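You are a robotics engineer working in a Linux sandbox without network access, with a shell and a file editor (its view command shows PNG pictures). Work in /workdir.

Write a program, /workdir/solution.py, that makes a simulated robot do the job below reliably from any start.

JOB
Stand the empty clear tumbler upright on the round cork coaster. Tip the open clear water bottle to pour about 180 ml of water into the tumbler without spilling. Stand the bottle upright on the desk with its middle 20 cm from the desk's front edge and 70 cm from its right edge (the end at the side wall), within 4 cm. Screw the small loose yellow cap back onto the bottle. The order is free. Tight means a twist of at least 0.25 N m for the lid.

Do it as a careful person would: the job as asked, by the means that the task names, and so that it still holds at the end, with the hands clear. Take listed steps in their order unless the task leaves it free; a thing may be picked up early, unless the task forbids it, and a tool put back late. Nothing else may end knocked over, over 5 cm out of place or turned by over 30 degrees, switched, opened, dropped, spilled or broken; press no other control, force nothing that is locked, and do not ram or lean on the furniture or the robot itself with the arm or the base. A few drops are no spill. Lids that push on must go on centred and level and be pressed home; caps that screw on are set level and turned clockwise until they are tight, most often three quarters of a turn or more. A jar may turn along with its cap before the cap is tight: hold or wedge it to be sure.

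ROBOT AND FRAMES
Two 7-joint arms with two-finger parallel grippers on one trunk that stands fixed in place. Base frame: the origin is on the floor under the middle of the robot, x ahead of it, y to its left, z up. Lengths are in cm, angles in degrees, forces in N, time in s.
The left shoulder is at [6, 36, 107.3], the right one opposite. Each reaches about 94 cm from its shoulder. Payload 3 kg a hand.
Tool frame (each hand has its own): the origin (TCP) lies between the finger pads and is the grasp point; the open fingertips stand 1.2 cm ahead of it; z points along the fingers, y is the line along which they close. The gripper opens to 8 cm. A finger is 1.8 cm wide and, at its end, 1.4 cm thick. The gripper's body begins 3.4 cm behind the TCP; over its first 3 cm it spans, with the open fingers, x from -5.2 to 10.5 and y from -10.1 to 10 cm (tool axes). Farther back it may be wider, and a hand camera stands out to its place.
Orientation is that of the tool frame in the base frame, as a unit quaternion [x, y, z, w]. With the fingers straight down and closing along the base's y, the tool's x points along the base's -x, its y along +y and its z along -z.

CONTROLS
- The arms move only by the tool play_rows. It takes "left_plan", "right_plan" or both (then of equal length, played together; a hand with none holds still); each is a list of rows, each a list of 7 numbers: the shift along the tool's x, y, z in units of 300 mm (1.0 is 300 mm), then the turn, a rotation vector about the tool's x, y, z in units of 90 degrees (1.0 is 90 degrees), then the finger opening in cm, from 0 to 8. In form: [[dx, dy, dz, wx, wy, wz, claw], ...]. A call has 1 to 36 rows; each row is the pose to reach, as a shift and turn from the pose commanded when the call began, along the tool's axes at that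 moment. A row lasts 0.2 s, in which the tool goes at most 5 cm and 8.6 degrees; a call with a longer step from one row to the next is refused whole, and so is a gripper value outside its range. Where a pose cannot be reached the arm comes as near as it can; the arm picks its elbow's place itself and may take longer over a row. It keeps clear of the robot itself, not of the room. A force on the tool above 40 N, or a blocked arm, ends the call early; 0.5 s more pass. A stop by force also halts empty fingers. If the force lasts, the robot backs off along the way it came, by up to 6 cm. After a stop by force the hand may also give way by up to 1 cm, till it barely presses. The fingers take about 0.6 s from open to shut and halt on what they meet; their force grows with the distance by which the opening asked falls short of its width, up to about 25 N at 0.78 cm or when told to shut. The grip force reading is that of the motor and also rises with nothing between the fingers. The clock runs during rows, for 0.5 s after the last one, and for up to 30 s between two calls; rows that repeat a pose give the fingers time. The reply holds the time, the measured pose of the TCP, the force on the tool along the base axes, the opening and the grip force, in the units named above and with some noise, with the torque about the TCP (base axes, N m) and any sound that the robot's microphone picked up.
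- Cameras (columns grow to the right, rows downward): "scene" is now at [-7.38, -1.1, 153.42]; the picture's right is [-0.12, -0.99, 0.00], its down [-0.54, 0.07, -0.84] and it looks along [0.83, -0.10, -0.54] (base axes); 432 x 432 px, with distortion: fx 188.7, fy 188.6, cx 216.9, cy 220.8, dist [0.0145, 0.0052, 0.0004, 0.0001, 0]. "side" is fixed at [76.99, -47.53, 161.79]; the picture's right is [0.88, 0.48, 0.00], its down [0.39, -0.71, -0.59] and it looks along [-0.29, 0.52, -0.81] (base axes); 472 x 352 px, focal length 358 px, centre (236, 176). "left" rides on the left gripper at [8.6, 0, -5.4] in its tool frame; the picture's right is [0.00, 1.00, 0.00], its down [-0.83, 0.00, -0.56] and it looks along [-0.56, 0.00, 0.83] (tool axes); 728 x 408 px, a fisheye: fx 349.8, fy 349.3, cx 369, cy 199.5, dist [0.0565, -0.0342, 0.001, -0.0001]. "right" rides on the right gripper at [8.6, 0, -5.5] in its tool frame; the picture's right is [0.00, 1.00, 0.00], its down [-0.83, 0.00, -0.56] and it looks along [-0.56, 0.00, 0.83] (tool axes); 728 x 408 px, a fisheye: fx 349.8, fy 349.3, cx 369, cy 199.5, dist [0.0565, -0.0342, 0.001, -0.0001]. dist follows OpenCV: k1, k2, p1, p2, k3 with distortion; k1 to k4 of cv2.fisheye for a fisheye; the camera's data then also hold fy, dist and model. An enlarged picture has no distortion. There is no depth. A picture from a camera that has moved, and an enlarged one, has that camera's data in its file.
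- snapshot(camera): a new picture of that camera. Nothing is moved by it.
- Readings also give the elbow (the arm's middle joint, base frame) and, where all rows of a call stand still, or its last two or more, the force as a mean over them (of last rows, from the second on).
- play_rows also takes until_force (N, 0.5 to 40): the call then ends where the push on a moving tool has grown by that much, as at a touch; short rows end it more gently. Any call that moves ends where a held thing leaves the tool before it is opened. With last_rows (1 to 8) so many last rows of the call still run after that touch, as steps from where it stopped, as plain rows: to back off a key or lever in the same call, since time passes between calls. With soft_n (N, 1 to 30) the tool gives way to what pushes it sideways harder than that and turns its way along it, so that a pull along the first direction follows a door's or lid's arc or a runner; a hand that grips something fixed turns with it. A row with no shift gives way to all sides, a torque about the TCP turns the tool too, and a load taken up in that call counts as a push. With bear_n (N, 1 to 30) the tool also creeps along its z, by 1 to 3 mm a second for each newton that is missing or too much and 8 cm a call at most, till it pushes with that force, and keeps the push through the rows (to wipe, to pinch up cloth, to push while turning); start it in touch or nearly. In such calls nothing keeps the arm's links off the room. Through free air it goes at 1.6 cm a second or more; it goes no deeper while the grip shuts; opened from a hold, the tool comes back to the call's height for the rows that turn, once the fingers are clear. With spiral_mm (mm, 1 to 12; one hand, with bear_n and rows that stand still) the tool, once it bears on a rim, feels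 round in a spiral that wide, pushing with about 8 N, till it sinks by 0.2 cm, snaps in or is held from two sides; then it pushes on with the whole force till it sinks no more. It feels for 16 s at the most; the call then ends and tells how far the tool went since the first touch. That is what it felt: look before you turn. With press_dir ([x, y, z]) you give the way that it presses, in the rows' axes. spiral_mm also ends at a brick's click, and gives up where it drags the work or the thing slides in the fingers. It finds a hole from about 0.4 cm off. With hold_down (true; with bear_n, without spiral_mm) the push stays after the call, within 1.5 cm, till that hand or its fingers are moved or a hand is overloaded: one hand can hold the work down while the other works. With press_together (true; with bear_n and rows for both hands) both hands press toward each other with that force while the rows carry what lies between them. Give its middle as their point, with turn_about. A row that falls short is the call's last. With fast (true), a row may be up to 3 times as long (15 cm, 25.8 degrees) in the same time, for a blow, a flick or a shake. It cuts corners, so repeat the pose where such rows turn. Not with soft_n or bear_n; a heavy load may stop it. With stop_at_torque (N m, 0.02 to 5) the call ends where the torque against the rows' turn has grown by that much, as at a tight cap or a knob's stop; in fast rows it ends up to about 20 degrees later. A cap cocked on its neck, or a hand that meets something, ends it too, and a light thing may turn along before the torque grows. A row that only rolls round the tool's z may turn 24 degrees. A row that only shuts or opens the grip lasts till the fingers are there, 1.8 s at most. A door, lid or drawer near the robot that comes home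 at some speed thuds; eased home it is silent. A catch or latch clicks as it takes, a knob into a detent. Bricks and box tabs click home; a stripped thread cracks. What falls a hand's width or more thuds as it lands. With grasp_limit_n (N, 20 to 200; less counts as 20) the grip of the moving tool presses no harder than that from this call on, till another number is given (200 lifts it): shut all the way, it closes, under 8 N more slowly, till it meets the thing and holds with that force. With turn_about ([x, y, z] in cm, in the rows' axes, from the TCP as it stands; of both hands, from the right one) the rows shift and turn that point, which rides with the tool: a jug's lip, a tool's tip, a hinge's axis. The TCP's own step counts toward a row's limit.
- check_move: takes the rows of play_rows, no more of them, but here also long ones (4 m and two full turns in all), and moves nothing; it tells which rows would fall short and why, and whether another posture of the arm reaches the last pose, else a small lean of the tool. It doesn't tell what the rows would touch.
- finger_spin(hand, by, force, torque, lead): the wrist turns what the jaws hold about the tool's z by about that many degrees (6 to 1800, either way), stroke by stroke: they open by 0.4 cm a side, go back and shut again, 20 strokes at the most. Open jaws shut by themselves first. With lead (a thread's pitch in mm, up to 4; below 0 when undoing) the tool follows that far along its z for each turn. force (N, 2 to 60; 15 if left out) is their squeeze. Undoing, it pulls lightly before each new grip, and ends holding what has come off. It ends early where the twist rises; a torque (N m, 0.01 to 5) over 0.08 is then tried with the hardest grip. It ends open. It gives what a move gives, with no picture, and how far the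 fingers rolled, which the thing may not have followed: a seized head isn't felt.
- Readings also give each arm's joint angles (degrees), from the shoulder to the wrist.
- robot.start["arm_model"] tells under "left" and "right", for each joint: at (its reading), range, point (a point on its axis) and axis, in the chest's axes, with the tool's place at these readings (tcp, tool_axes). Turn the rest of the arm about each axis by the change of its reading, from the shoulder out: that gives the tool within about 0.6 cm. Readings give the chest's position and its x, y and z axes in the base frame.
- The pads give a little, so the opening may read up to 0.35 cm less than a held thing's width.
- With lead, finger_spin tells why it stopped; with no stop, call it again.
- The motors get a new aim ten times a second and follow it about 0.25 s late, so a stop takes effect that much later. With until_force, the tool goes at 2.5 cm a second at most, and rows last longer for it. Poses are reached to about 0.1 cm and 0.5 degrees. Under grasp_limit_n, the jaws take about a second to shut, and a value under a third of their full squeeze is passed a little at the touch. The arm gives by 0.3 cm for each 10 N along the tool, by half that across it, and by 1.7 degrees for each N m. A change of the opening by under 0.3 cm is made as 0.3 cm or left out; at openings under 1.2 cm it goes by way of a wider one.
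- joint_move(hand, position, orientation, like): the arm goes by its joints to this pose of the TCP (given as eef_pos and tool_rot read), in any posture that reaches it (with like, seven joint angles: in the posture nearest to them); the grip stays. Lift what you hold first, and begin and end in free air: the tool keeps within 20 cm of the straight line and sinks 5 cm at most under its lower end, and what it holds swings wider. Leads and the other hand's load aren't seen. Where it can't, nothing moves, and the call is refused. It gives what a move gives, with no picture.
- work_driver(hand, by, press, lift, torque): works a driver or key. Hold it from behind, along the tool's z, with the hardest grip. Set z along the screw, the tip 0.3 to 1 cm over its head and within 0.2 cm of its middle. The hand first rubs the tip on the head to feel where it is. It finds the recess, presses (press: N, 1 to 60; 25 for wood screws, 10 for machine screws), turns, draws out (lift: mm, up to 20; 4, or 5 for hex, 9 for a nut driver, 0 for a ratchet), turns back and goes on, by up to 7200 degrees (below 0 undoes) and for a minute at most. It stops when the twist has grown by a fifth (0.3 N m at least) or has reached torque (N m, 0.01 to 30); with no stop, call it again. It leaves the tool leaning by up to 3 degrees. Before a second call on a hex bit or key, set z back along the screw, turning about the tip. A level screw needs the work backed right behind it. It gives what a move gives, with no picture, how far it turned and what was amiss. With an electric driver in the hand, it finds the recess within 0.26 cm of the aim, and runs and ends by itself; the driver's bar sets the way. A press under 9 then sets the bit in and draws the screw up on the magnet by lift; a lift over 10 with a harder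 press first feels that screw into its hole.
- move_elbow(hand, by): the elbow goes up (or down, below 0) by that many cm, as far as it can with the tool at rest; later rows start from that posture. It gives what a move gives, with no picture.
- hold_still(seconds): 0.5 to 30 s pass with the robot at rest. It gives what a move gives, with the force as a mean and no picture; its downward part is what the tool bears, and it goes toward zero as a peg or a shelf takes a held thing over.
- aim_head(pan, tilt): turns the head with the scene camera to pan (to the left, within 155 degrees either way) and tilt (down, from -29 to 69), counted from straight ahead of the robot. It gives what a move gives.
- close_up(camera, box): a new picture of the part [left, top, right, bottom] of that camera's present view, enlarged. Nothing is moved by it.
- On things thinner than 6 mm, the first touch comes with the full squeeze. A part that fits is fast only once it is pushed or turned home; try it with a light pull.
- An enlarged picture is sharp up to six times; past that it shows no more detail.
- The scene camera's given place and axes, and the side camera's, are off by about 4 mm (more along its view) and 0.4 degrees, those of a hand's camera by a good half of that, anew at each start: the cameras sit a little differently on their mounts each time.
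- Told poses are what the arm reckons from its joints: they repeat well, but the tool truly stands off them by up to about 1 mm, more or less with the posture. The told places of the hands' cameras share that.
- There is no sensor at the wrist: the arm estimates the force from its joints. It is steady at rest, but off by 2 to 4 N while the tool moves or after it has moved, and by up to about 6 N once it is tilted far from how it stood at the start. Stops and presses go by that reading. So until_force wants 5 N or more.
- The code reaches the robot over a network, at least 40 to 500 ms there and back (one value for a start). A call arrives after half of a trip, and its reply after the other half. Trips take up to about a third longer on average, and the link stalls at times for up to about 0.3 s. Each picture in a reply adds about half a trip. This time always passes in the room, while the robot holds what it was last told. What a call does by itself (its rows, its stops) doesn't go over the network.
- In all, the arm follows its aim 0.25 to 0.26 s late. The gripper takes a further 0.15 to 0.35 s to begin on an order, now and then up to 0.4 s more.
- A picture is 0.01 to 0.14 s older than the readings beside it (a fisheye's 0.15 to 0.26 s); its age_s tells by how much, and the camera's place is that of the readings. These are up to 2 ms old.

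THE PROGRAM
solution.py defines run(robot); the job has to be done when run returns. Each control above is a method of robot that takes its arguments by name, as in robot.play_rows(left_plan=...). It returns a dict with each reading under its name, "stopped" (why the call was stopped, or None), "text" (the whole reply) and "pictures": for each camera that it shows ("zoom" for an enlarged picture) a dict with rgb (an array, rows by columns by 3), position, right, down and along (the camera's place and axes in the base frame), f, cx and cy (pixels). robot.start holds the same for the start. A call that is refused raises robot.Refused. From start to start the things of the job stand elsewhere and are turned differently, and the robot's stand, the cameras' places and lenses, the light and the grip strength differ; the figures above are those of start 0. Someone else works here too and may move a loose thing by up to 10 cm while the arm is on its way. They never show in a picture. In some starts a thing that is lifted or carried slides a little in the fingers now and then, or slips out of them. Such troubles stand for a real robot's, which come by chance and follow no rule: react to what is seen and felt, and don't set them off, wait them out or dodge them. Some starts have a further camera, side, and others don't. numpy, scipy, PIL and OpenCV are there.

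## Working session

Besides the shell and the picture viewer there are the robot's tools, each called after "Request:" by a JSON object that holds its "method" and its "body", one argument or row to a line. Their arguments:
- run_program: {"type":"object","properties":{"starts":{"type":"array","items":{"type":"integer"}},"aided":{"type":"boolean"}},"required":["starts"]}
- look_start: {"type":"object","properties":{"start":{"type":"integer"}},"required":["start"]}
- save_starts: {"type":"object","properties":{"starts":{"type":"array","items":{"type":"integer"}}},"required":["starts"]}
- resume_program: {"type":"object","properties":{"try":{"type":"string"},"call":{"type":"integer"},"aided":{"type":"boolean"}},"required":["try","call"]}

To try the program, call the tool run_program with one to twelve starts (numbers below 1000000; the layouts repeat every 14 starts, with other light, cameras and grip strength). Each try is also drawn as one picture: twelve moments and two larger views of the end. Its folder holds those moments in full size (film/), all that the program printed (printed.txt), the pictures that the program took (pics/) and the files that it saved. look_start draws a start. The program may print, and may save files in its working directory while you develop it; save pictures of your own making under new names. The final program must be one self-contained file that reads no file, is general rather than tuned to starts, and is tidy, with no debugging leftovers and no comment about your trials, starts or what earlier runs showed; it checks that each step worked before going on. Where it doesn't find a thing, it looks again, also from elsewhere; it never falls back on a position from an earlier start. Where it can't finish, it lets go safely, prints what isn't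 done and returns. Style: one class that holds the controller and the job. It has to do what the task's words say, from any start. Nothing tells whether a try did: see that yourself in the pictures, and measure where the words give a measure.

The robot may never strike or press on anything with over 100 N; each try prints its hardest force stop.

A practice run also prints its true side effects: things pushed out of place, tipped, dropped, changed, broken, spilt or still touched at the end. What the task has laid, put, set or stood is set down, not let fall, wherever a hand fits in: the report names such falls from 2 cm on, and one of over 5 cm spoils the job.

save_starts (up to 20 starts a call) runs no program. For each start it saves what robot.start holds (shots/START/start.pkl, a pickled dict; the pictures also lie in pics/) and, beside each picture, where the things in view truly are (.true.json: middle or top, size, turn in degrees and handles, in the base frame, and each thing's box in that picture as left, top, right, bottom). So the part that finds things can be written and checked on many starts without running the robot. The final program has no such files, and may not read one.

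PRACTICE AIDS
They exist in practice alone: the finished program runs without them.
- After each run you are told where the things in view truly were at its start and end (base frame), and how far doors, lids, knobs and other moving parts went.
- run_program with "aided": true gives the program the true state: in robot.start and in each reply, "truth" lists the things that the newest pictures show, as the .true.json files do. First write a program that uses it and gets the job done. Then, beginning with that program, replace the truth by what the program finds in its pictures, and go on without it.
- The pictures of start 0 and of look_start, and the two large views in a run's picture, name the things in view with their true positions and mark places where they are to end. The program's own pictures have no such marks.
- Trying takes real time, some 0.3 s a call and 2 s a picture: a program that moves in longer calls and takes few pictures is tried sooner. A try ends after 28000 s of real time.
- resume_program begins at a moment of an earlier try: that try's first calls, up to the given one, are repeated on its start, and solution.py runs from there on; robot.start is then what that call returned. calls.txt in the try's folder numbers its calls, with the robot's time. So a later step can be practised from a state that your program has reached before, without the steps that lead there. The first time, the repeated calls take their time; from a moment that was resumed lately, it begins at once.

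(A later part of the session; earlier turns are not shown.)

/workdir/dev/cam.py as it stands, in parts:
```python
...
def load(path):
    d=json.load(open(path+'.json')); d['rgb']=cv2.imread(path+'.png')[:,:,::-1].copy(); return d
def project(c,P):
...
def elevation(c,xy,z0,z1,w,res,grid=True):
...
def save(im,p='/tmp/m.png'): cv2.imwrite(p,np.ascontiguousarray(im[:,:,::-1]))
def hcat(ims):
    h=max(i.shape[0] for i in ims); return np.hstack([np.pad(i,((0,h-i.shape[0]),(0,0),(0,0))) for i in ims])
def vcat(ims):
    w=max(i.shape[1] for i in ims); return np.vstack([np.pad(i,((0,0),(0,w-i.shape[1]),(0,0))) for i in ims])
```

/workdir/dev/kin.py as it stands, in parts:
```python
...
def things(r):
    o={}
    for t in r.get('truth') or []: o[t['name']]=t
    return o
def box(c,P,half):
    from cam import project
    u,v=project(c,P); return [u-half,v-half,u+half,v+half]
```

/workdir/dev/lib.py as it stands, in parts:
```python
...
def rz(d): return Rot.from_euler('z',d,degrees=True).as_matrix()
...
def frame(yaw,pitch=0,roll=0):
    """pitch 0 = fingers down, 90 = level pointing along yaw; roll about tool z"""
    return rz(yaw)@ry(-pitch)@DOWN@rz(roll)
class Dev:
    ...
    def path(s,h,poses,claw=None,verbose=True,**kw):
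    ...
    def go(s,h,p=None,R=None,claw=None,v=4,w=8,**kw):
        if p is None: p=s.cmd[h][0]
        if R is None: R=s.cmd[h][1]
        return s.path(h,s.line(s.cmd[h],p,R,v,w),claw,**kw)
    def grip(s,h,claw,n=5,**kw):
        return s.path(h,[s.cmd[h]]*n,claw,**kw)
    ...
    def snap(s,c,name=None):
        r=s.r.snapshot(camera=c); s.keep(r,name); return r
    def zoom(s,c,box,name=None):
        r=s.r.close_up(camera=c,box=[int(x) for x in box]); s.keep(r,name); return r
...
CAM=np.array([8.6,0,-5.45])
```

Request:
{"method": "run_program", "body": {
  "starts": [0],
  "aided": true
}}

```text
start 0: the program ran to its end; ended at 41 s after 28 calls; force stops 0; side effects: bottle is still touched; picture: runs/003_start0/film.png
truly, at the start (base frame, cm): tumbler middle [62.1, -23.7, 79.6], turned -44.0 degrees; coaster top [76.8, 1.3, 75.6], turned -92.0 degrees; water bottle middle [71.5, 17.8, 85.6], turned -5.0 degrees; desk top [100.5, 3.0, 75.0], turned -90.0 degrees; lid middle [67.2, 8.0, 75.6], turned -90.0 degrees
truly, at the end (base frame, cm): tumbler middle [77.1, 0.9, 80.2], turned -44.0 degrees; coaster top [76.8, 1.3, 75.6], turned -92.0 degrees; water bottle middle [71.5, 17.8, 89.6], turned -5.0 degrees; desk top [100.5, 3.0, 75.0], turned -90.0 degrees; lid middle [67.2, 8.0, 75.6], turned -90.0 degrees; coaster middle [76.8, 1.3, 75.3], turned -92.0 degrees; eraser crumb middle [84.0, 0.2, 75.1], turned 80.0 degrees; eraser crumb middle [85.2, 3.5, 75.1], turned -59.0 degrees; pen middle [90.2, -9.0, 75.5], turned -20.0 degrees; eraser crumb middle [88.4, 1.5, 75.1], turned 20.0 degrees; pencil middle [92.2, -15.0, 75.4], turned -8.0 degrees; index card middle [98.0, 6.0, 75.0], its own corners [[93.9, 12.1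, 75.0], [94.5, -0.5, 75.0], [102.1, -0.1, 75.0], [101.5, 12.5, 75.0]], 100% lying open; desk left drawer middle [80.5, 40.7, 63.3], slid to 0.0 (shut 0.0, open 38.0); desk right drawer middle [80.5, -34.8, 63.3], slid to 0.0 (shut 0.0, open 38.0); ink pad middle [113.2, -5.0, 75.8], turned -90.0 degrees; sponge middle [112.0, 25.0, 76.6]
truly, parts that move: desk right drawer slides from 0 (shut) to 380 (open) mm: 0 at the start, 0 to 0 on the way, 0 at the end; desk left drawer slides from 0 (shut) to 380 (open) mm: 0 at the start, 0 to 0 on the way, 0 at the end
134.8, 51.0, -16.8]
left t 35.2 pos [71.22 18.   83.02] err [-0.03  0.03  0.02] [-0.   -0.    0.08] F [0.2, 1.8, -2.7] T [-0.36, -0.9, -0.61] op 6.1 24.8 q [-38.2, 59.8, 46.6, 113.8, 134.8, 51.2, -16.6]
[0.0, 2.0, -2.7]
left t 38.5 pos [71.2  17.96 86.96] err [-0.05 -0.01 -0.04] [-0.   -0.   -0.08] F [2.0, 2.3, -3.9] T [-0.11, -0.68, -0.75] op 6.1 24.5 q [-40.8, 55.3, 50.2, 116.4, 137.0, 48.8, -15.9]
[2.0, 2.5, -4.1]
{'tumbler': {'name': 'tumbler', 'centre': [77.1, 0.9, 80.2], 'size': [8.0, 7.8, 9.2], 'yaw': -44.0, 'tilt': 0, 'foot_top_z': [75.6, 84.8]}, 'coaster': {'name': 'coaster', 'centre': [76.8, 1.3, 75.3], 'size': [10.0, 10.0, 0.6], 'yaw': -92.0, 'tilt': 0, 'foot_top_z': [75.0, 75.6]}, 'water bottle': {'name': 'water bottle', 'centre': [71.5, 17.8, 89.6], 'size': [6.4, 6.4, 21.3], 'yaw': -5.0, 'tilt': 0, 'foot_top_z': [78.9, 100.2]}, 'desk': {'name': 'desk', 'top': [100.5, 3.0, 75.0], 'size': [160.0, 81.0], 'yaw': -90.0}, 'lid': {'name': 'lid', 'centre': [67.2, 8.0, 75.6], 'size': [3.2, 3.2, 1.3], 'yaw': -90.0, 'tilt': 0, 'foot_top_z': [75.0, 76.3]}, 'eraser crumb': {'name': 'eraser crumb', 'centre': [88.4, 1.5, 75.1], 'size': [0.8, 0.2, 0.2], 'yaw': 20.0, 'tilt': 0, 'foot_top_z': [75.0, 75.2]}, 'pen':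 {'name': 'pen', 'centre': [90.2, -9.0, 75.5], 'size': [14.2, 1.2, 1.0], 'yaw': -20.0, 'tilt': 0, 'foot_top_z': [75.0, 76.0]}, 'pencil': {'name': 'pencil', 'centre': [92.2, -15.0, 75.4], 'size': [17.2, 0.8, 0.8], 'yaw': -8.0, 'tilt': 0, 'foot_top_z': [75.0, 75.8]}, 'index card': {'name': 'index card', 'centre': [98.0, 6.0, 75.0], 'corners': [[102.1, -0.1, 75.0], [101.5, 12.5, 75.0], [93.9, 12.1, 75.0], [94.5, -0.5, 75.0]], 'top_z': 75.0, 'own_corners': [[93.9, 12.1, 75.0], [94.5, -0.5, 75.0], [102.1, -0.1, 75.0], [101.5, 12.5, 75.0]], 'lies_open': 1.0}, 'desk left drawer': {'name': 'desk left drawer', 'centre': [80.5, 40.7, 63.3], 'handles': [[58.6, 40.7, 65.5]], 'moves': 'slides', 'axis': [-1.0, 0.0, 0.0], 'now': 0.0, 'shut_open': [0.0, 38.0]}, 'desk right drawer': {'name': 'desk right drawer', 'centre': [80.5, -34.8, 63.3], 'handles': [[58.6, -34.8, 65.5]], 'moves': 'slides', 'axis': [-1.0, 0.0, 0.0], 'now': 0.0, 'shut_open': [0.0, 38.0]}, 'ink pad': {'name': 'ink pad', 'centre': [113.2, -5.0, 75.8], 'size': [11.0, 14.4, 1.6], 'yaw': -90.0, 'tilt': 0, 'foot_top_z': [75.0, 76.6]}, 'sponge': {'name': 'sponge', 'centre': [112.0, 25.0, 76.6], 'corners': [[116.8, 27.5, 75.3], [107.9, 28.4, 75.3], [107.2, 22.5, 75.3], [116.1, 21.6, 77.9]], 'top_z': 78.2}}
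```

```bash
cd /workdir; cut -c1-230 runs/003_start0/printed.txt | head -50; ls runs/003_start0/pics/*.png; python3 - <<'E'
import sys,glob; sys.path.insert(0,'/workdir/dev')
from cam import *
fs=sorted(glob.glob('runs/003_start0/pics/*.png'))[4:]
ims=[cv2.imread(f)[:,:,::-1] for f in fs]
save(vcat([hcat([ims[1],ims[3]]),hcat([ims[5],ims[6]]),hcat([cv2.resize(ims[4],(500,500)),ims[8]])]))
E
```

```text
right t 1.8 pos [ 63.32 -27.19  94.99] err [-0.05 -0.01 -0.01] [-0.08  0.11  0.22] F [-2.1, 0.3, -0.9] T [-0.05, -0.27, 0.08] op 3.03 0.1 q [6.2, 9.1, 2.9, 133.7, 10.8, 18.1, -21.0]
right t 3.9 pos [ 63.37 -27.19  83.01] err [ 0.   -0.01  0.01] [-0.15 -0.02  0.08] F [-2.5, -0.3, 0.8] T [0.11, -0.16, -0.07] op 3.03 0.3 q [3.0, 25.7, 7.2, 132.5, 14.6, 2.4, -25.7]
right t 6.0 pos [ 63.37 -27.18  83.  ] err [ 0. -0.  0.] [0.2  0.04 0.03] F [-2.4, 1.2, 1.0] T [0.18, -0.05, -0.07] op 0.55 24.9 q [2.2, 25.7, 7.9, 132.5, 14.8, 2.5, -26.0]
[-2.4, 1.4, 1.1]
right t 9.0 pos [ 63.34 -27.2   85.97] err [-0.03 -0.02 -0.03] [-0.17  0.09  0.09] F [-1.0, -0.2, -3.7] T [0.02, -0.15, 0.0] op 0.52 24.4 q [4.3, 21.2, 5.7, 133.5, 13.8, 6.0, -24.4]
[-1.4, -0.2, -3.5]
{'name': 'tumbler', 'centre': [62.2, -23.9, 82.4], 'size': [8.0, 7.8, 9.2], 'yaw': -44.0, 'tilt': 4, 'foot_top_z': [77.5, 87.3]}
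right t 14.6 pos [78.   -2.21 85.97] err [-0.07 -0.03 -0.03] [0.09 0.02 0.01] F [-2.8, 0.0, -3.7] T [-0.07, -0.22, -0.01] op 0.52 25.2 q [30.1, 50.7, -6.0, 79.9, 4.7, 29.8, 3.4]
STOP stopped in row 9 (right hand): the force on the tool changed by as much as was asked; the commanded pose now lies on the row's line, as far along as the tool got
right t 17.0 pos [78.13 -2.18 83.95] err [ 0.06 -0.    0.95] [0.2  0.04 0.03] F [-1.6, 0.4, -2.7] T [0.02, -0.16, -0.04] op 0.52 25.3 q [29.7, 53.0, -5.7, 78.9, 4.8, 28.5, 3.3]
t: 17.0
right t 19.0 pos [78.13 -2.19 83.95] err [ 0.   -0.01  0.  ] [0. 0. 0.] F [-2.0, 0.2, -0.8] T [0.02, -0.14, -0.06] op 3.03 0.0 q [29.7, 53.0, -5.7, 78.8, 4.8, 28.5, 3.3]
right t 20.3 pos [78.   -2.17 94.98] err [-0.07  0.01 -0.02] [-0.13  0.09 -0.02] F [-1.6, 2.7, 0.0] T [-0.12, -0.04, -0.22] op 3.03 0.2 q [30.2, 42.5, -6.3, 80.0, 3.6, 37.8, 3.8]
{'name': 'tumbler', 'centre': [77.1, 0.9, 80.2], 'size': [8.0, 7.8, 9.2], 'yaw': -44.0, 'tilt': 0, 'foot_top_z': [75.6, 84.8]}
right t 22.4 pos [71.78 -7.09 93.5 ] err [-0.11  0.12  0.03] [-0.36 -0.03  0.15] F [-1.0, -0.7, -0.1] T [0.29, 0.02, 0.01] op 7.99 0.0 q [-5.9, 33.8, 31.4, 107.4, 20.4, 17.4, -61.4]
right t 23.5 pos [71.86 -7.14 87.5 ] err [-0.03  0.07  0.03] [-0.15  0.1   0.12] F [-0.7, 0.3, -0.6] T [-0.05, -0.08, 0.17] op 7.99 0.2 q [-5.6, 41.2, 31.5, 106.3, 19.7, 12.1, -64.0]
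[-104.51   27.46  113.05  138.82  138.71   33.76    9.  ]
jm None 28.4 [61.65, 24.67, 112.98] [-102.4, 29.7, 111.4, 138.4, 139.0, 32.0, 6.6]
left t 30.6 pos [61.67 24.67 82.98] err [-0.   -0.01 -0.02] [ 0.18 -0.23 -0.15] F [0.6, 1.9, -2.1] T [-0.3, -0.82, -0.58] op 7.99 0.1 q [-52.8, 52.5, 46.5, 133.2, 128.1, 58.7, -17.7]
left t 32.7 pos [71.22 18.02 82.99] err [-0.03  0.05 -0.01] [ 0.15 -0.05 -0.23] F [0.0, 2.0, -2.9] T [-0.45, -0.9, -0.47] op 7.99 0.1 q [-38.2, 59.8, 46.6, 113.8, 134.8, 51.0, -16.8]
left t 35.2 pos [71.22 18.   83.02] err [-0.03  0.03  0.02] [-0.   -0.    0.08] F [0.2, 1.8, -2.7] T [-0.36, -0.9, -0.61] op 6.1 24.8 q [-38.2, 59.8, 46.6, 113.8, 134.8, 51.2, -16.6]
[0.0, 2.0, -2.7]
left t 38.5 pos [71.2  17.96 86.96] err [-0.05 -0.01 -0.04] [-0.   -0.   -0.08] F [2.0, 2.3, -3.9] T [-0.11, -0.68, -0.75] op 6.1 24.5 q [-40.8, 55.3, 50.2, 116.4, 137.0, 48.8, -15.9]
[2.0, 2.5, -4.1]
{'tumbler': {'name': 'tumbler', 'centre': [77.1, 0.9, 80.2], 'size': [8.0, 7.8, 9.2], 'yaw': -44.0, 'tilt': 0, 'foot_top_z': [75.6, 84.8]}, 'coaster': {'name': 'coaster', 'centre': [76.8, 1.3, 75.3], 'size': [10.0, 10.0, 0.6], 'ya
runs/003_start0/pics/000_left.png
runs/003_start0/pics/000_right.png
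runs/003_start0/pics/000_scene.png
runs/003_start0/pics/000_side.png
runs/003_start0/pics/002_right.png
runs/003_start0/pics/009_right.png
runs/003_start0/pics/016_right.png
runs/003_start0/pics/019_right.png
runs/003_start0/pics/020_zoom.png
runs/003_start0/pics/024_left.png
runs/003_start0/pics/028_left.png
runs/003_start0/pics/032_right.png
runs/003_start0/pics/034_side.png
```

View /tmp/m.png

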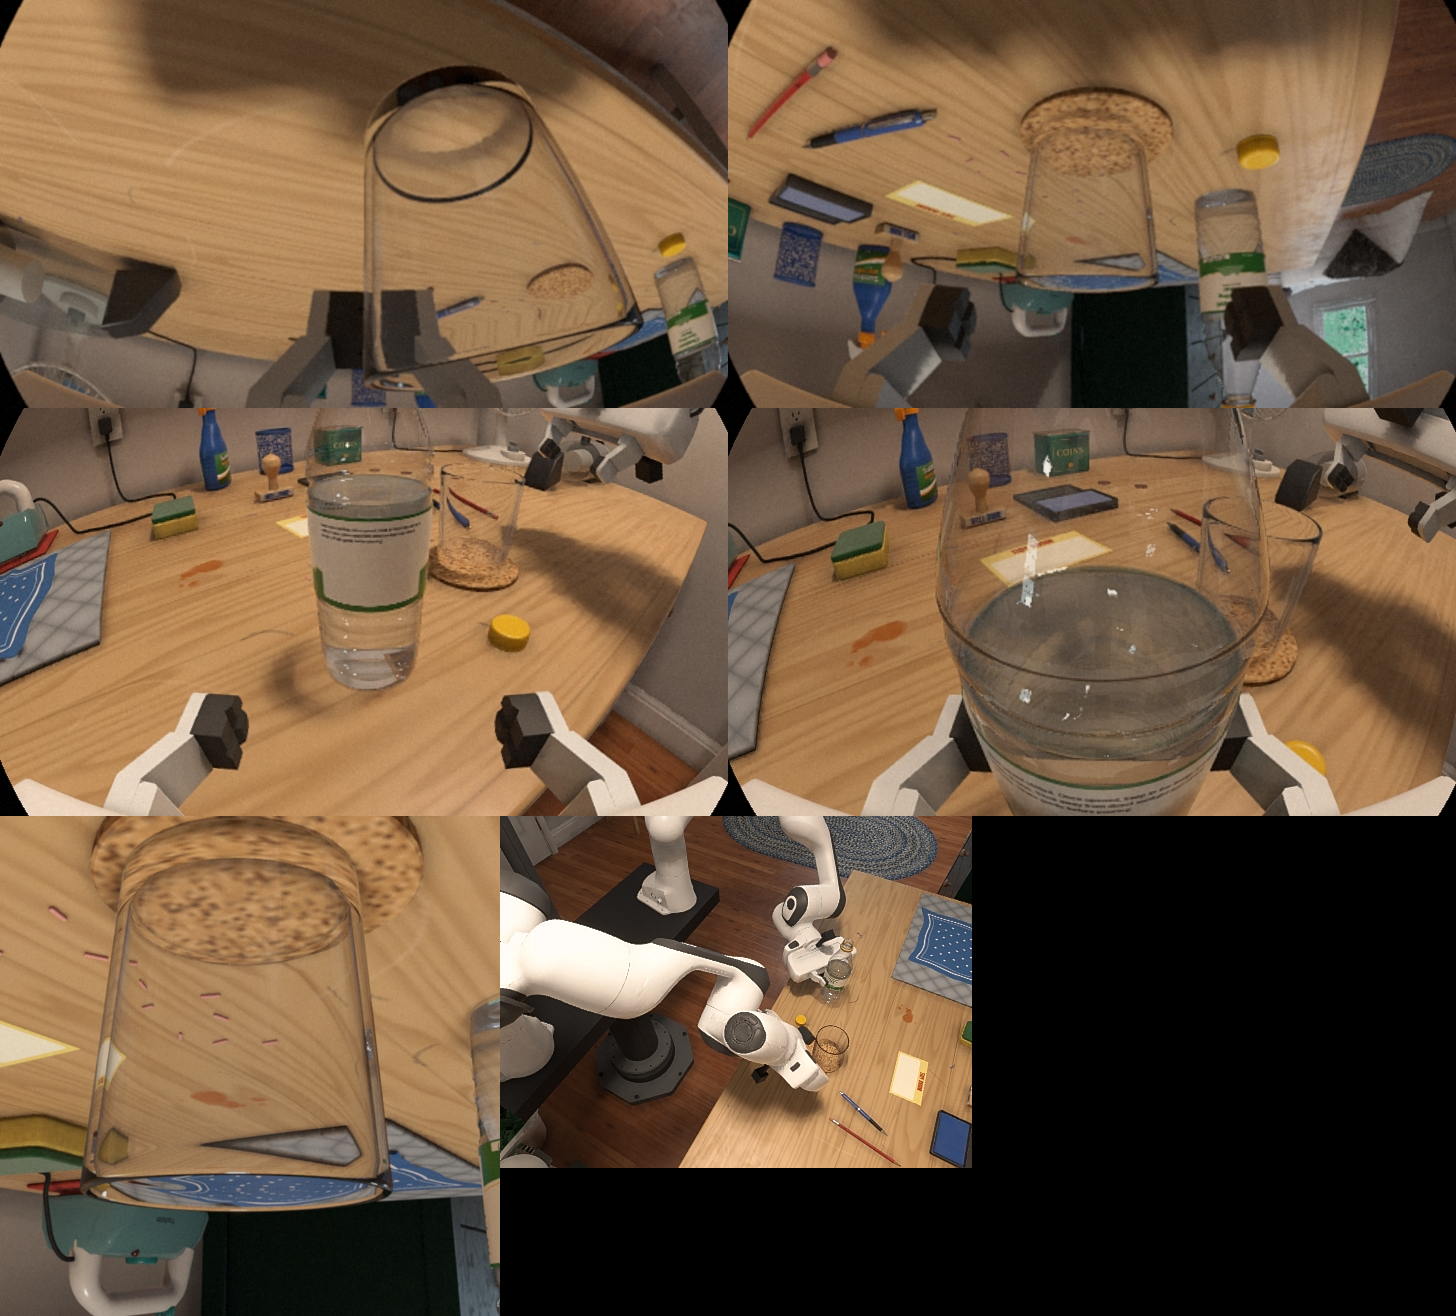

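```bash
cd /workdir; cat >> dev/kin.py <<'E'
PROF=np.array([[0.15,2.6],[1.0,3.12],[13.6,3.12],[15,2.9],[19.3,1.15],[21.3,1.1]])
def held(theta):
    z=np.linspace(PROF[0,0],21.3,400); r=np.interp(z,*PROF.T); t=np.radians(theta)
    # water where z cos - x sin < 21.3 cos - 1.1 sin  (x toward the lip)
    x0=(1.1*np.sin(t)-(21.3-z)*np.cos(t))/max(np.sin(t),1e-6); c=np.clip(x0/r,-1,1)
    return np.trapezoid(r*r*(np.arccos(c)-c*np.sqrt(1-c*c)),z)
def upright(h):
    z=np.linspace(PROF[0,0],h,400); return np.trapezoid(np.pi*np.interp(z,*PROF.T)**2,z)
E
python3 -c "
import sys; sys.path.insert(0,'dev')
from kin import *
print([(t,round(held(t))) for t in (0,40,50,60,65,70,72,74,76,78,80,82,84,86,88,90,95,100,110)]); print([(h,round(upright(h))) for h in (9,10,11,11.7,13,15,17)])"
cat > solution.py <<'E'
import sys,os
sys.path.insert(0,'/workdir/dev')
from lib import *
from kin import *
from cam import *
np.set_printoptions(precision=2,suppress=True,linewidth=200)
def run(robot):
    d=Dev(robot); d.claw['left']=0
    C=np.array([77.1,0.9,0]); Z=np.array([0,0,1.])
    R=frame(60,35)
    cam=C+rz(60)@[-22,0,0]+Z*84
    d.go('right',cam-R@CAM)
    c=d.snap('right')['pictures']['right']
    bx=box(c,C+Z*83,130)
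    R0=frame(-35,90,180); u=R0[:,1]
    def pose(th):
        t=np.radians(max(th,55)); return C-u*(1.0+13.3*np.sin(t)+1.1*np.cos(t))+R0[:,2]*-0.3+Z*87.5, R0@rz(th)
    d.go('left',*pose(0),v=2)
    d.path('left',[pose(t) for t in range(4,61,4)])
    for th in (60,64,68,70,72,74,76,78,80,82,84):
        d.path('left',[pose(th-1),pose(th)],verbose=False)
        r=robot.hold_still(seconds=2)
        z=d.zoom('right',bx)
        print(th,r['t'],r['left_wrist_force'],r['left_wrist_torque'],[k for k in r if 'sound' in k or 'hear' in k],d.last['text'][:60].split('\n')[0],things(z).get('water bottle'))
        if th==78: robot.snapshot(camera='side'); d.snap('left'); print(r['text'])
    d.path('left',[pose(t) for t in range(80,-1,-5)])
    d.zoom('right',bx); d.snap('left')
E
```

```text
[(0, 514), (40, 510), (50, 508), (60, 501), (65, 490), (70, 470), (72, 458), (74, 443), (76, 424), (78, 397), (80, 361), (82, 319), (84, 273), (86, 227), (88, 181), (90, 136), (95, 42), (100, 7), (110, 0)]
[(9, 267), (10, 297), (11, 328), (11.7, 349), (13, 389), (15, 447), (17, 486)]
```

Request:
{"method": "resume_program", "body": {
  "try": "runs/003_start0",
  "call": 28,
  "aided": true
}}

```text
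start 0: the program crashed; ended at 52 s after 7 calls; force stops 0; side effects: bottle tipped; bottle is still touched; picture: runs/004_start0/film.png
truly, at the start (base frame, cm): tumbler middle [62.1, -23.7, 79.6], turned -44.0 degrees; coaster top [76.8, 1.3, 75.6], turned -92.0 degrees; water bottle middle [71.5, 17.8, 85.6], turned -5.0 degrees; desk top [100.5, 3.0, 75.0], turned -90.0 degrees; lid middle [67.2, 8.0, 75.6], turned -90.0 degrees
truly, at the end (base frame, cm): tumbler middle [77.1, 0.9, 80.2], turned -44.0 degrees; coaster top [76.8, 1.3, 75.6], turned -92.0 degrees; water bottle middle [83.4, 9.7, 88.8], turned -19.0 degrees; desk top [100.5, 3.0, 75.0], turned -90.0 degrees; coaster middle [76.8, 1.3, 75.3], turned -92.0 degrees; index card middle [98.0, 6.0, 75.0], its own corners [[93.9, 12.1, 75.0], [94.5, -0.5, 75.0], [102.1, -0.1, 75.0], [101.5, 12.5, 75.0]], 100% lying open; lid middle [67.2, 8.0, 75.6], turned -90.0 degrees; pen middle [90.2, -9.0, 75.5], turned -20.0 degrees; pencil middle [92.2, -15.0, 75.4], turned -8.0 degrees; rubber stamp middle [113.2, 8.0, 78.9], turned -90.0 degrees; sponge middle [112.0, 25.0, 76.6]; ink pad middle [113.2, -5.0, 75.8], turned -90.0 degrees; desk right drawer middle [80.5, -34.8, 63.3], slid to 0.0 (shut 0.0, open 38.0); desk left drawer middle [80.5, 40.7, 63.3], slid to 0.0 (shut 0.0, open 38.0); desk cleaner bottle trigger middle [128.5, 15.4, 93.0], turned to -0.0 degrees (shut 0.0, open 20.0)
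truly, parts that move: desk right drawer slides from 0 (shut) to 380 (open) mm: 0 at the start, 0 to 0 on the way, 0 at the end; desk left drawer slides from 0 (shut) to 380 (open) mm: 0 at the start, 0 to 0 on the way, 0 at the end; desk cleaner bottle trigger turns from 0 (shut) to 20 (open) degrees: -0 at the start, -0 to -0 on the way, -0 at the end
right t 42.2 pos [71.22 -9.35 84.46] err [ 0.03 -0.01 -0.01] [0. 0. 0.] F [-1.0, 0.2, -1.5] T [0.04, -0.17, 0.04] op 7.99 0.0 q [-9.2, 43.9, 33.4, 108.4, 19.8, 9.1, -67.7]
left t 44.8 pos [84.1  11.28 87.46] err [ 0.06 -0.05 -0.04] [-0.   -0.   -0.08] F [1.9, 3.1, -6.1] T [-0.34, -0.8, -0.84] op 6.1 24.8 q [-20.1, 67.0, 46.0, 81.7, 135.1, 35.5, -7.6]
left t 48.5 pos [84.4  11.72 87.53] err [ 0.05 -0.06  0.03] [-0.35  0.17 -0.31] F [2.0, 1.8, -5.5] T [-0.16, -0.97, -0.57] op 6.1 24.5 q [-11.1, 60.1, 32.2, 82.8, 139.7, 41.8, -58.1]
Traceback (most recent call last):
  File "solution.py", line 23, in run
    z=d.zoom('right',bx)
  File "/workdir/dev/lib.py", line 54, in zoom
    r=s.r.close_up(camera=c,box=[int(x) for x in box]); s.keep(r,name); return r
Refused: 439 is not a number from 0 to 408
```

```bash
cd /workdir; python3 - <<'E'
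s=open('dev/kin.py').read()
s=s.replace("u,v=project(c,P); return","u,v=project(c,P); H,W=c['rgb'].shape[:2]; u=np.clip(u,half,W-half); v=np.clip(v,half,H-half); return")
open('dev/kin.py','w').write(s)
s=open('solution.py').read()
s=s.replace("(60,64,68,70,72,74,76,78,80,82,84)","(64,70,74,76,78,80,82,84,86,88)").replace("th==78","th==84").replace("; print(r['text'])","").replace("things(z).get('water bottle')","[things(z).get('water bottle',{}).get(k) for k in ('centre','tilt')],[l for l in r['text'].split('\\n') if not l.startswith(('left','right','chest','head','t:'))]")
open('solution.py','w').write(s)
E
```

```text
(no output)
```

Request:
{"method": "resume_program", "body": {
  "try": "runs/003_start0",
  "call": 28,
  "aided": true
}}

```text
start 0: the program ran to its end; ended at 93 s after 39 calls; force stops 0; side effects: bottle is still touched; picture: runs/005_start0/film.png
truly, at the start (base frame, cm): tumbler middle [62.1, -23.7, 79.6], turned -44.0 degrees; coaster top [76.8, 1.3, 75.6], turned -92.0 degrees; water bottle middle [71.5, 17.8, 85.6], turned -5.0 degrees; desk top [100.5, 3.0, 75.0], turned -90.0 degrees; lid middle [67.2, 8.0, 75.6], turned -90.0 degrees
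truly, at the end (base frame, cm): tumbler middle [77.1, 0.9, 80.2], turned -44.0 degrees; coaster top [76.8, 1.3, 75.6], turned -92.0 degrees; water bottle middle [84.4, 11.2, 90.1], turned -5.0 degrees; desk top [100.5, 3.0, 75.0], turned -90.0 degrees; eraser crumb middle [87.4, 8.0, 75.1], turned -22.0 degrees; eraser crumb middle [86.0, 5.8, 75.1], turned 77.0 degrees; eraser crumb middle [85.2, 3.5, 75.1], turned -59.0 degrees; coaster middle [76.8, 1.3, 75.3], turned -92.0 degrees; eraser crumb middle [88.4, 1.5, 75.1], turned 20.0 degrees; eraser crumb middle [84.0, 0.2, 75.1], turned 80.0 degrees; eraser crumb middle [87.2, -0.5, 75.1], turned 8.0 degrees; eraser crumb middle [85.4, -3.5, 75.1], turned -66.0 degrees; index card middle [98.0, 6.0, 75.0], its own corners [[93.9, 12.1, 75.0], [94.5, -0.5, 75.0], [102.1, -0.1, 75.0], [101.5, 12.5, 75.0]], 100% lying open; lid middle [67.2, 8.0, 75.6], turned -90.0 degrees; pen middle [90.2, -9.0, 75.5], turned -20.0 degrees; pencil middle [92.2, -15.0, 75.4], turned -8.0 degrees
truly, parts that move: desk left drawer slides from 0 (shut) to 380 (open) mm: 0 at the start, 0 to 0 on the way, 0 at the end; desk right drawer slides from 0 (shut) to 380 (open) mm: 0 at the start, 0 to 0 on the way, 0 at the end; desk cleaner bottle trigger turns from 0 (shut) to 20 (open) degrees: -0 at the start, -0 to -0 on the way, -0 at the end
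right t 41.6 pos [71.23 -9.41 84.46] err [ 0.04 -0.07 -0.01] [0. 0. 0.] F [-0.7, 0.8, -1.3] T [0.06, 0.03, 0.08] op 7.99 0.0 q [-9.3, 43.9, 33.4, 108.5, 19.8, 9.1, -67.8]
left t 44.1 pos [84.05 11.38 87.4 ] err [ 0.01  0.05 -0.1 ] [-0.   -0.   -0.08] F [1.3, 2.8, -5.8] T [-0.29, -0.85, -0.72] op 6.1 24.8 q [-20.2, 67.0, 46.0, 81.8, 135.1, 35.6, -7.6]
left t 48.0 pos [84.44 11.72 87.48] err [ 0.09 -0.06 -0.02] [-0.06 -0.1  -0.04] F [1.9, 1.4, -6.5] T [-0.44, -0.82, -0.61] op 6.1 24.5 q [-11.0, 60.1, 32.1, 82.8, 140.1, 41.9, -58.6]
64 51.8 [1.5, 2.7, -6.5] [-0.34, -0.82, -0.93] [] t: 49.1 [[83.5, 10.0, 88.6], 64] []
70 55.7 [0.3, 1.5, -6.7] [-0.32, -1.01, -0.51] [] t: 53.1 [[83.7, 10.2, 88.3], 70] []
74 59.6 [1.0, 1.9, -6.5] [-0.27, -0.9, -0.36] [] t: 57.0 [[83.8, 10.3, 88.2], 74] []
76 63.6 [1.2, 1.7, -5.8] [-0.32, -0.91, -0.55] [] t: 60.9 [[83.8, 10.4, 88.1], 76] []
78 67.5 [1.6, 2.1, -5.4] [-0.26, -0.87, -0.65] [] t: 64.9 [[83.8, 10.4, 88.0], 78] []
80 71.5 [2.4, 1.8, -6.0] [-0.21, -0.96, -0.66] [] t: 68.8 [[83.9, 10.5, 87.9], 80] []
82 75.6 [2.0, 1.4, -5.1] [-0.37, -0.83, -0.54] [] t: 73.0 [[83.9, 10.5, 87.8], 82] []
84 79.6 [1.7, 2.1, -5.3] [-0.31, -0.85, -0.57] [] t: 77.0 [[83.9, 10.5, 87.7], 84] []
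86 84.0 [1.4, 2.1, -6.0] [-0.38, -0.96, -0.69] [] t: 81.4 [[83.9, 10.5, 87.7], 86] []
88 88.0 [0.8, 2.0, -5.5] [-0.46, -0.9, -0.71] [] t: 85.3 [[83.9, 10.5, 87.6], 88] []
left t 92.3 pos [84.11 11.34 87.52] err [0.07 0.01 0.02] [-0.07 -0.23  0.1 ] F [1.3, 2.1, -5.3] T [-0.36, -0.92, -0.59] op 6.1 24.6 q [-20.5, 67.3, 46.4, 81.7, 135.1, 35.6, -8.1]
```

```bash
cd /workdir; ls runs/005_start0/pics/*.png | xargs -n1 basename | tr '\n' ' '; python3 - <<'E'
import sys,glob; sys.path.insert(0,'/workdir/dev')
from cam import *
fs=sorted(glob.glob('runs/005_start0/pics/*zoom.png'))
ims=[cv2.resize(cv2.imread(f)[::-1,::-1,::-1],(500,500),interpolation=cv2.INTER_AREA) for f in fs[3:]]
save(vcat([hcat(ims[:4]),hcat(ims[4:8])]))
E
```

```text
036_side.png 038_right.png 044_zoom.png 048_zoom.png 052_zoom.png 055_zoom.png 059_zoom.png 063_zoom.png 066_zoom.png 070_zoom.png 071_side.png 072_left.png 076_zoom.png 079_zoom.png 082_zoom.png 083_left.png 
```

View /tmp/m.png

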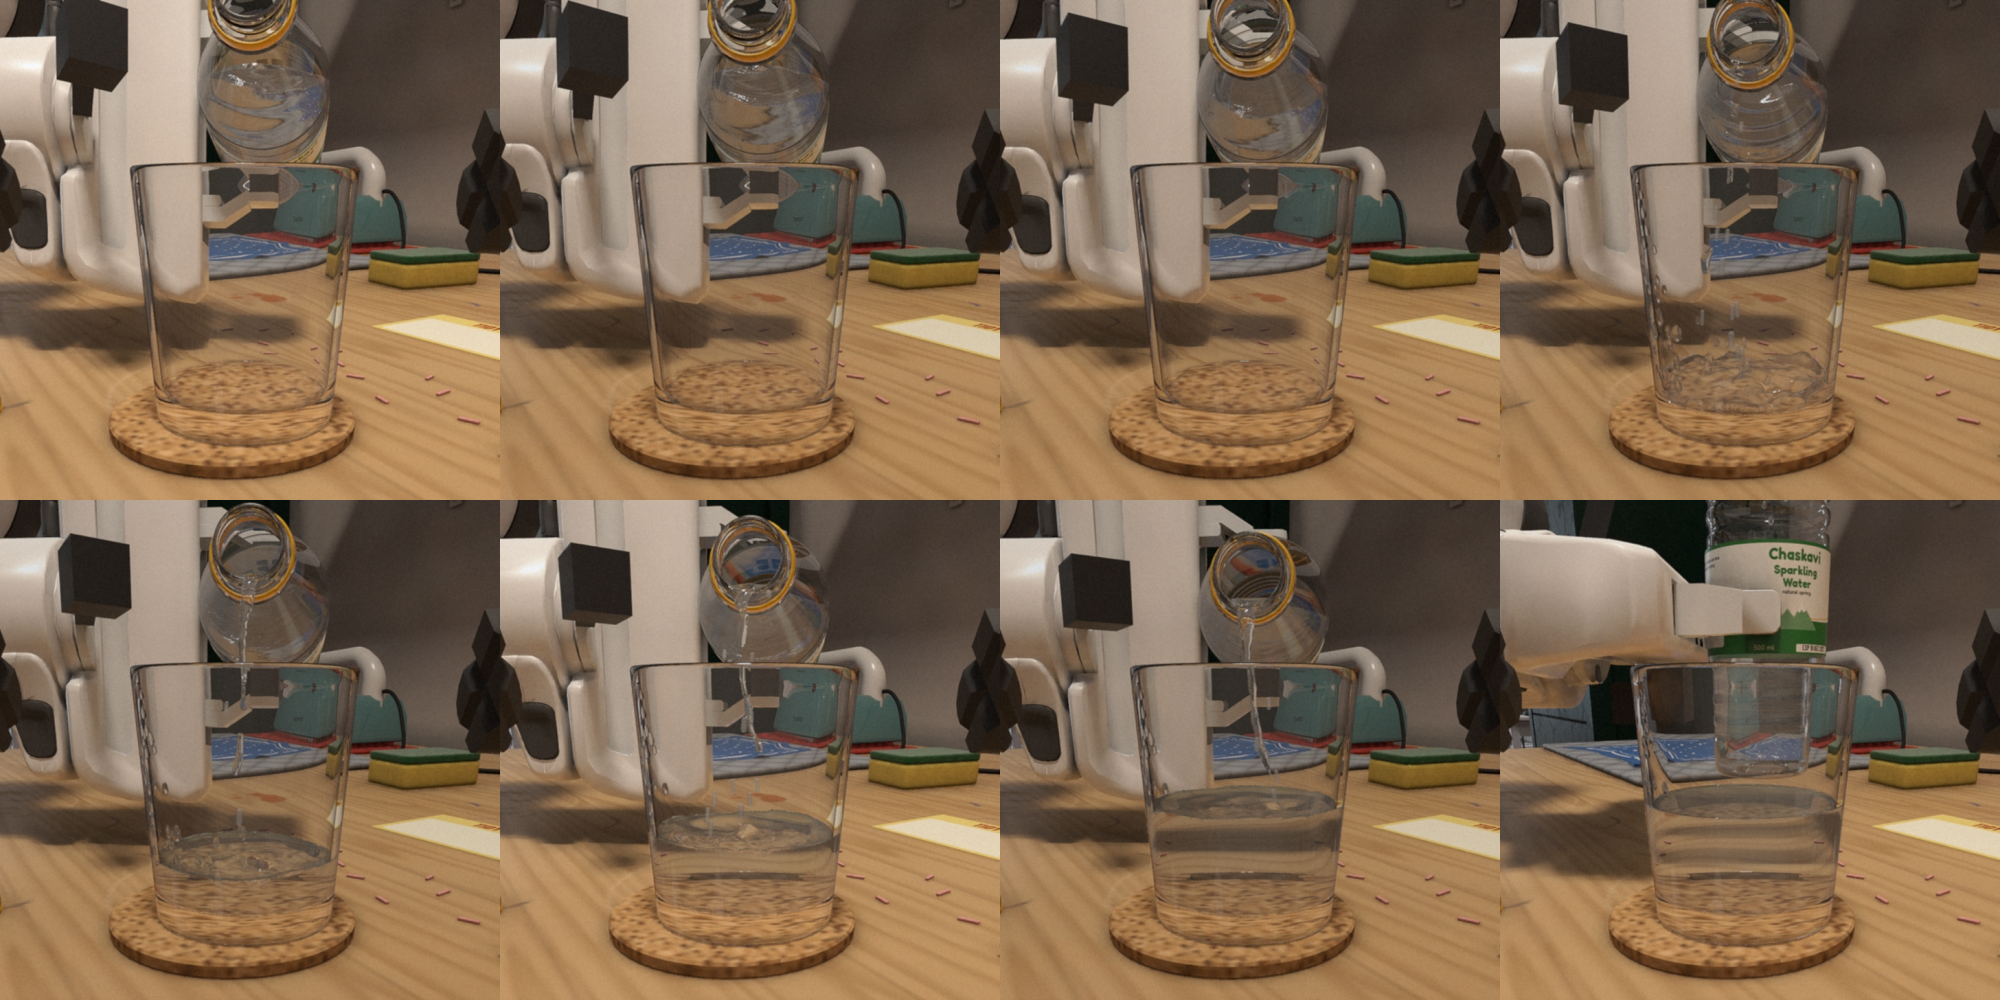

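```bash
cd /workdir; python3 - <<'E'
import sys,glob; sys.path.insert(0,'/workdir/dev')
from cam import *
p='runs/005_start0/pics/'
a=load(p+'044_zoom'); b=load(p+'082_zoom'); print(a['position'])
save(vcat([hcat([elevation(a,[77.1,0.9],74,86,5,0.0143),elevation(b,[77.1,0.9],74,86,5,0.0143)]),hcat([load(p+'072_left')['rgb'],load(p+'083_left')['rgb']])]))
E
```

```text
[66.12, -18.06, 84.15]
```

View /tmp/m.png

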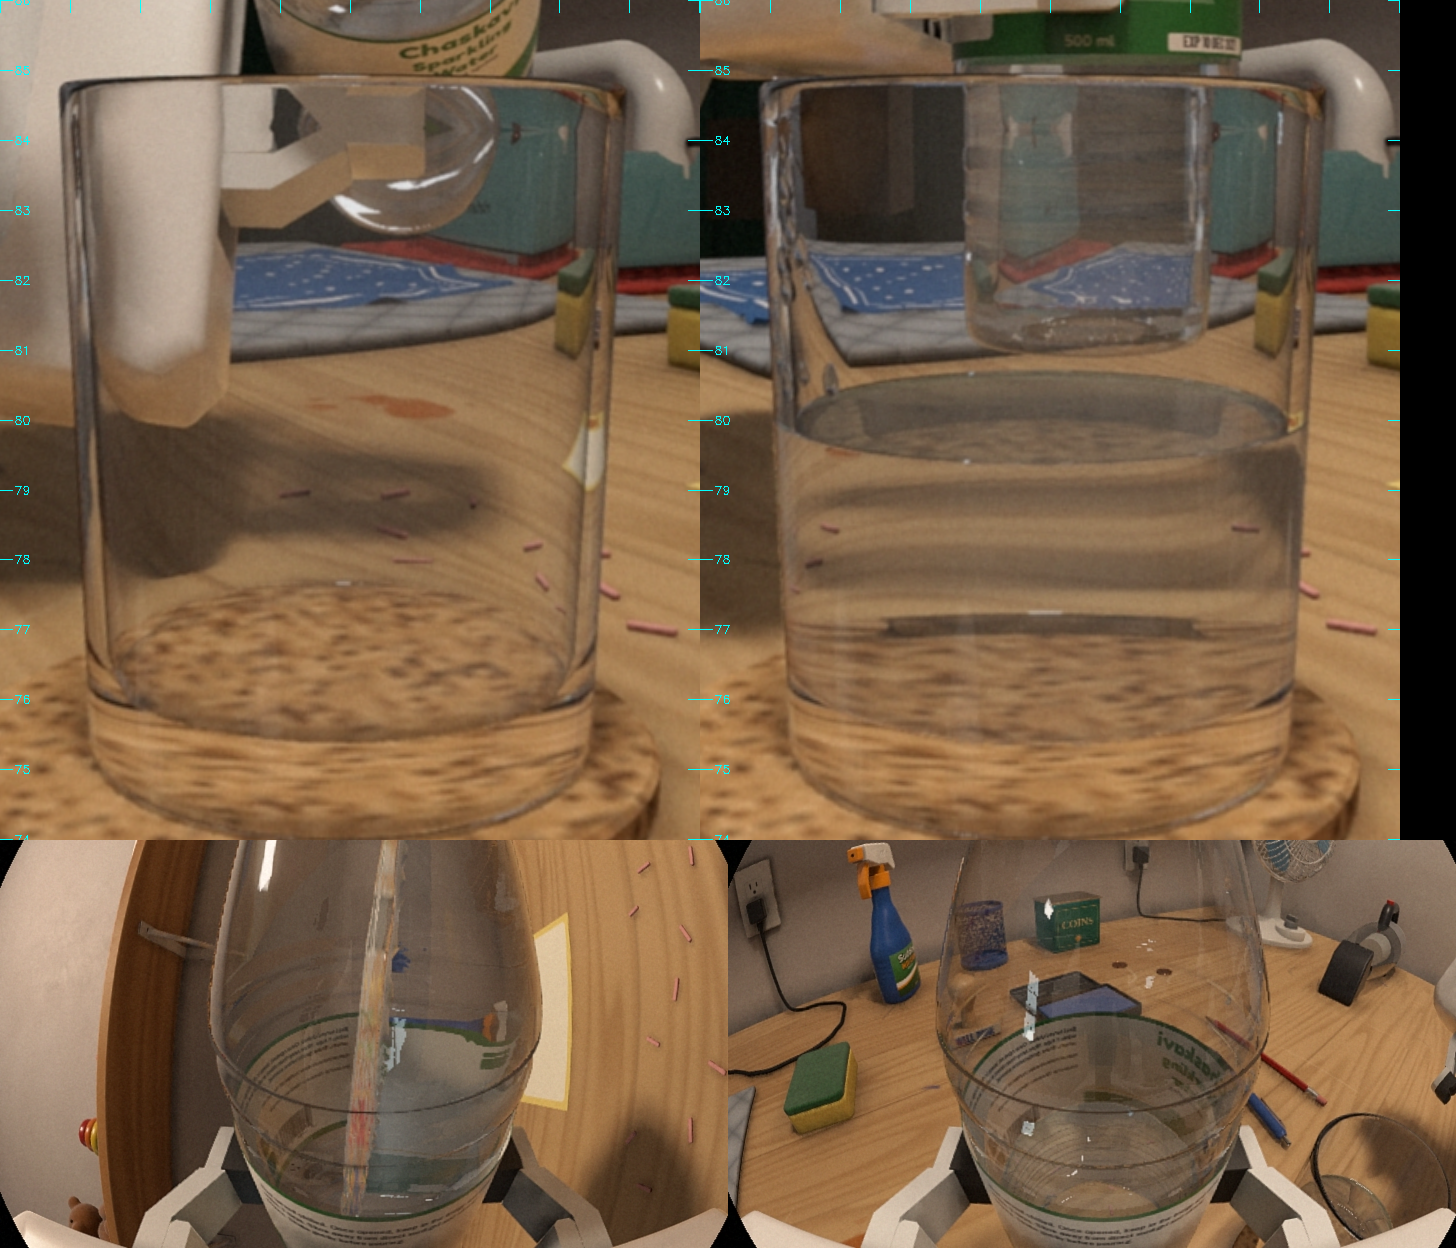

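```bash
cd /workdir; tail -3 runs/005_start0/calls.txt
cat > solution.py <<'E'
import sys,os
sys.path.insert(0,'/workdir/dev')
from lib import *
from kin import *
from cam import *
np.set_printoptions(precision=2,suppress=True,linewidth=200)
def extra(r): return [l for l in r['text'].split('\n') if not l.startswith(('left_','right_','chest','head','t:'))]
def run(robot):
    d=Dev(robot); d.claw['left']=0
    Z=np.array([0,0,1.]); K=np.array([67.2,8,0]); S=np.array([66,-8,0])
    d.go('right',d.cmd['right'][0]+[-5,-5,10])
    R=frame(-35,90,180)
    d.go('left',[85,22,87],R)
    d.go('left',[78,34,87],R)
    R=frame(40)
    d.go('right',K+Z*90,R,claw=5)
    d.snap('right')
    d.go('right',K+Z*76.5,v=2)
    d.snap('right')
    d.grip('right',0)
    d.go('right',K+Z*80,v=1)
    r=d.snap('right'); print(things(r).get('lid'))
    d.go('right',K+Z*104)
    d.go('right',[62,-22,104])
    RL=frame(-50,90,180)
    d.go('left',[64,15,87],RL,v=2)
    d.go('left',S-RL[:,2]*.3+Z*86,RL,v=2)
    d.go('left',S-RL[:,2]*.3+Z*82,RL,v=.3,until_force=5)
    r=d.snap('right'); print(things(r).get('water bottle'))
    d.go('right',S+Z*104)
    r=d.snap('right'); print(things(r).get('water bottle'))
    d.go('right',S+Z*99.5)
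    r=d.snap('right'); print(things(r).get('lid'))
    robot.snapshot(camera='side')
E
```

```text
65 92.3 s play_rows
66 92.5 s close_up
67 92.8 s snapshot
```

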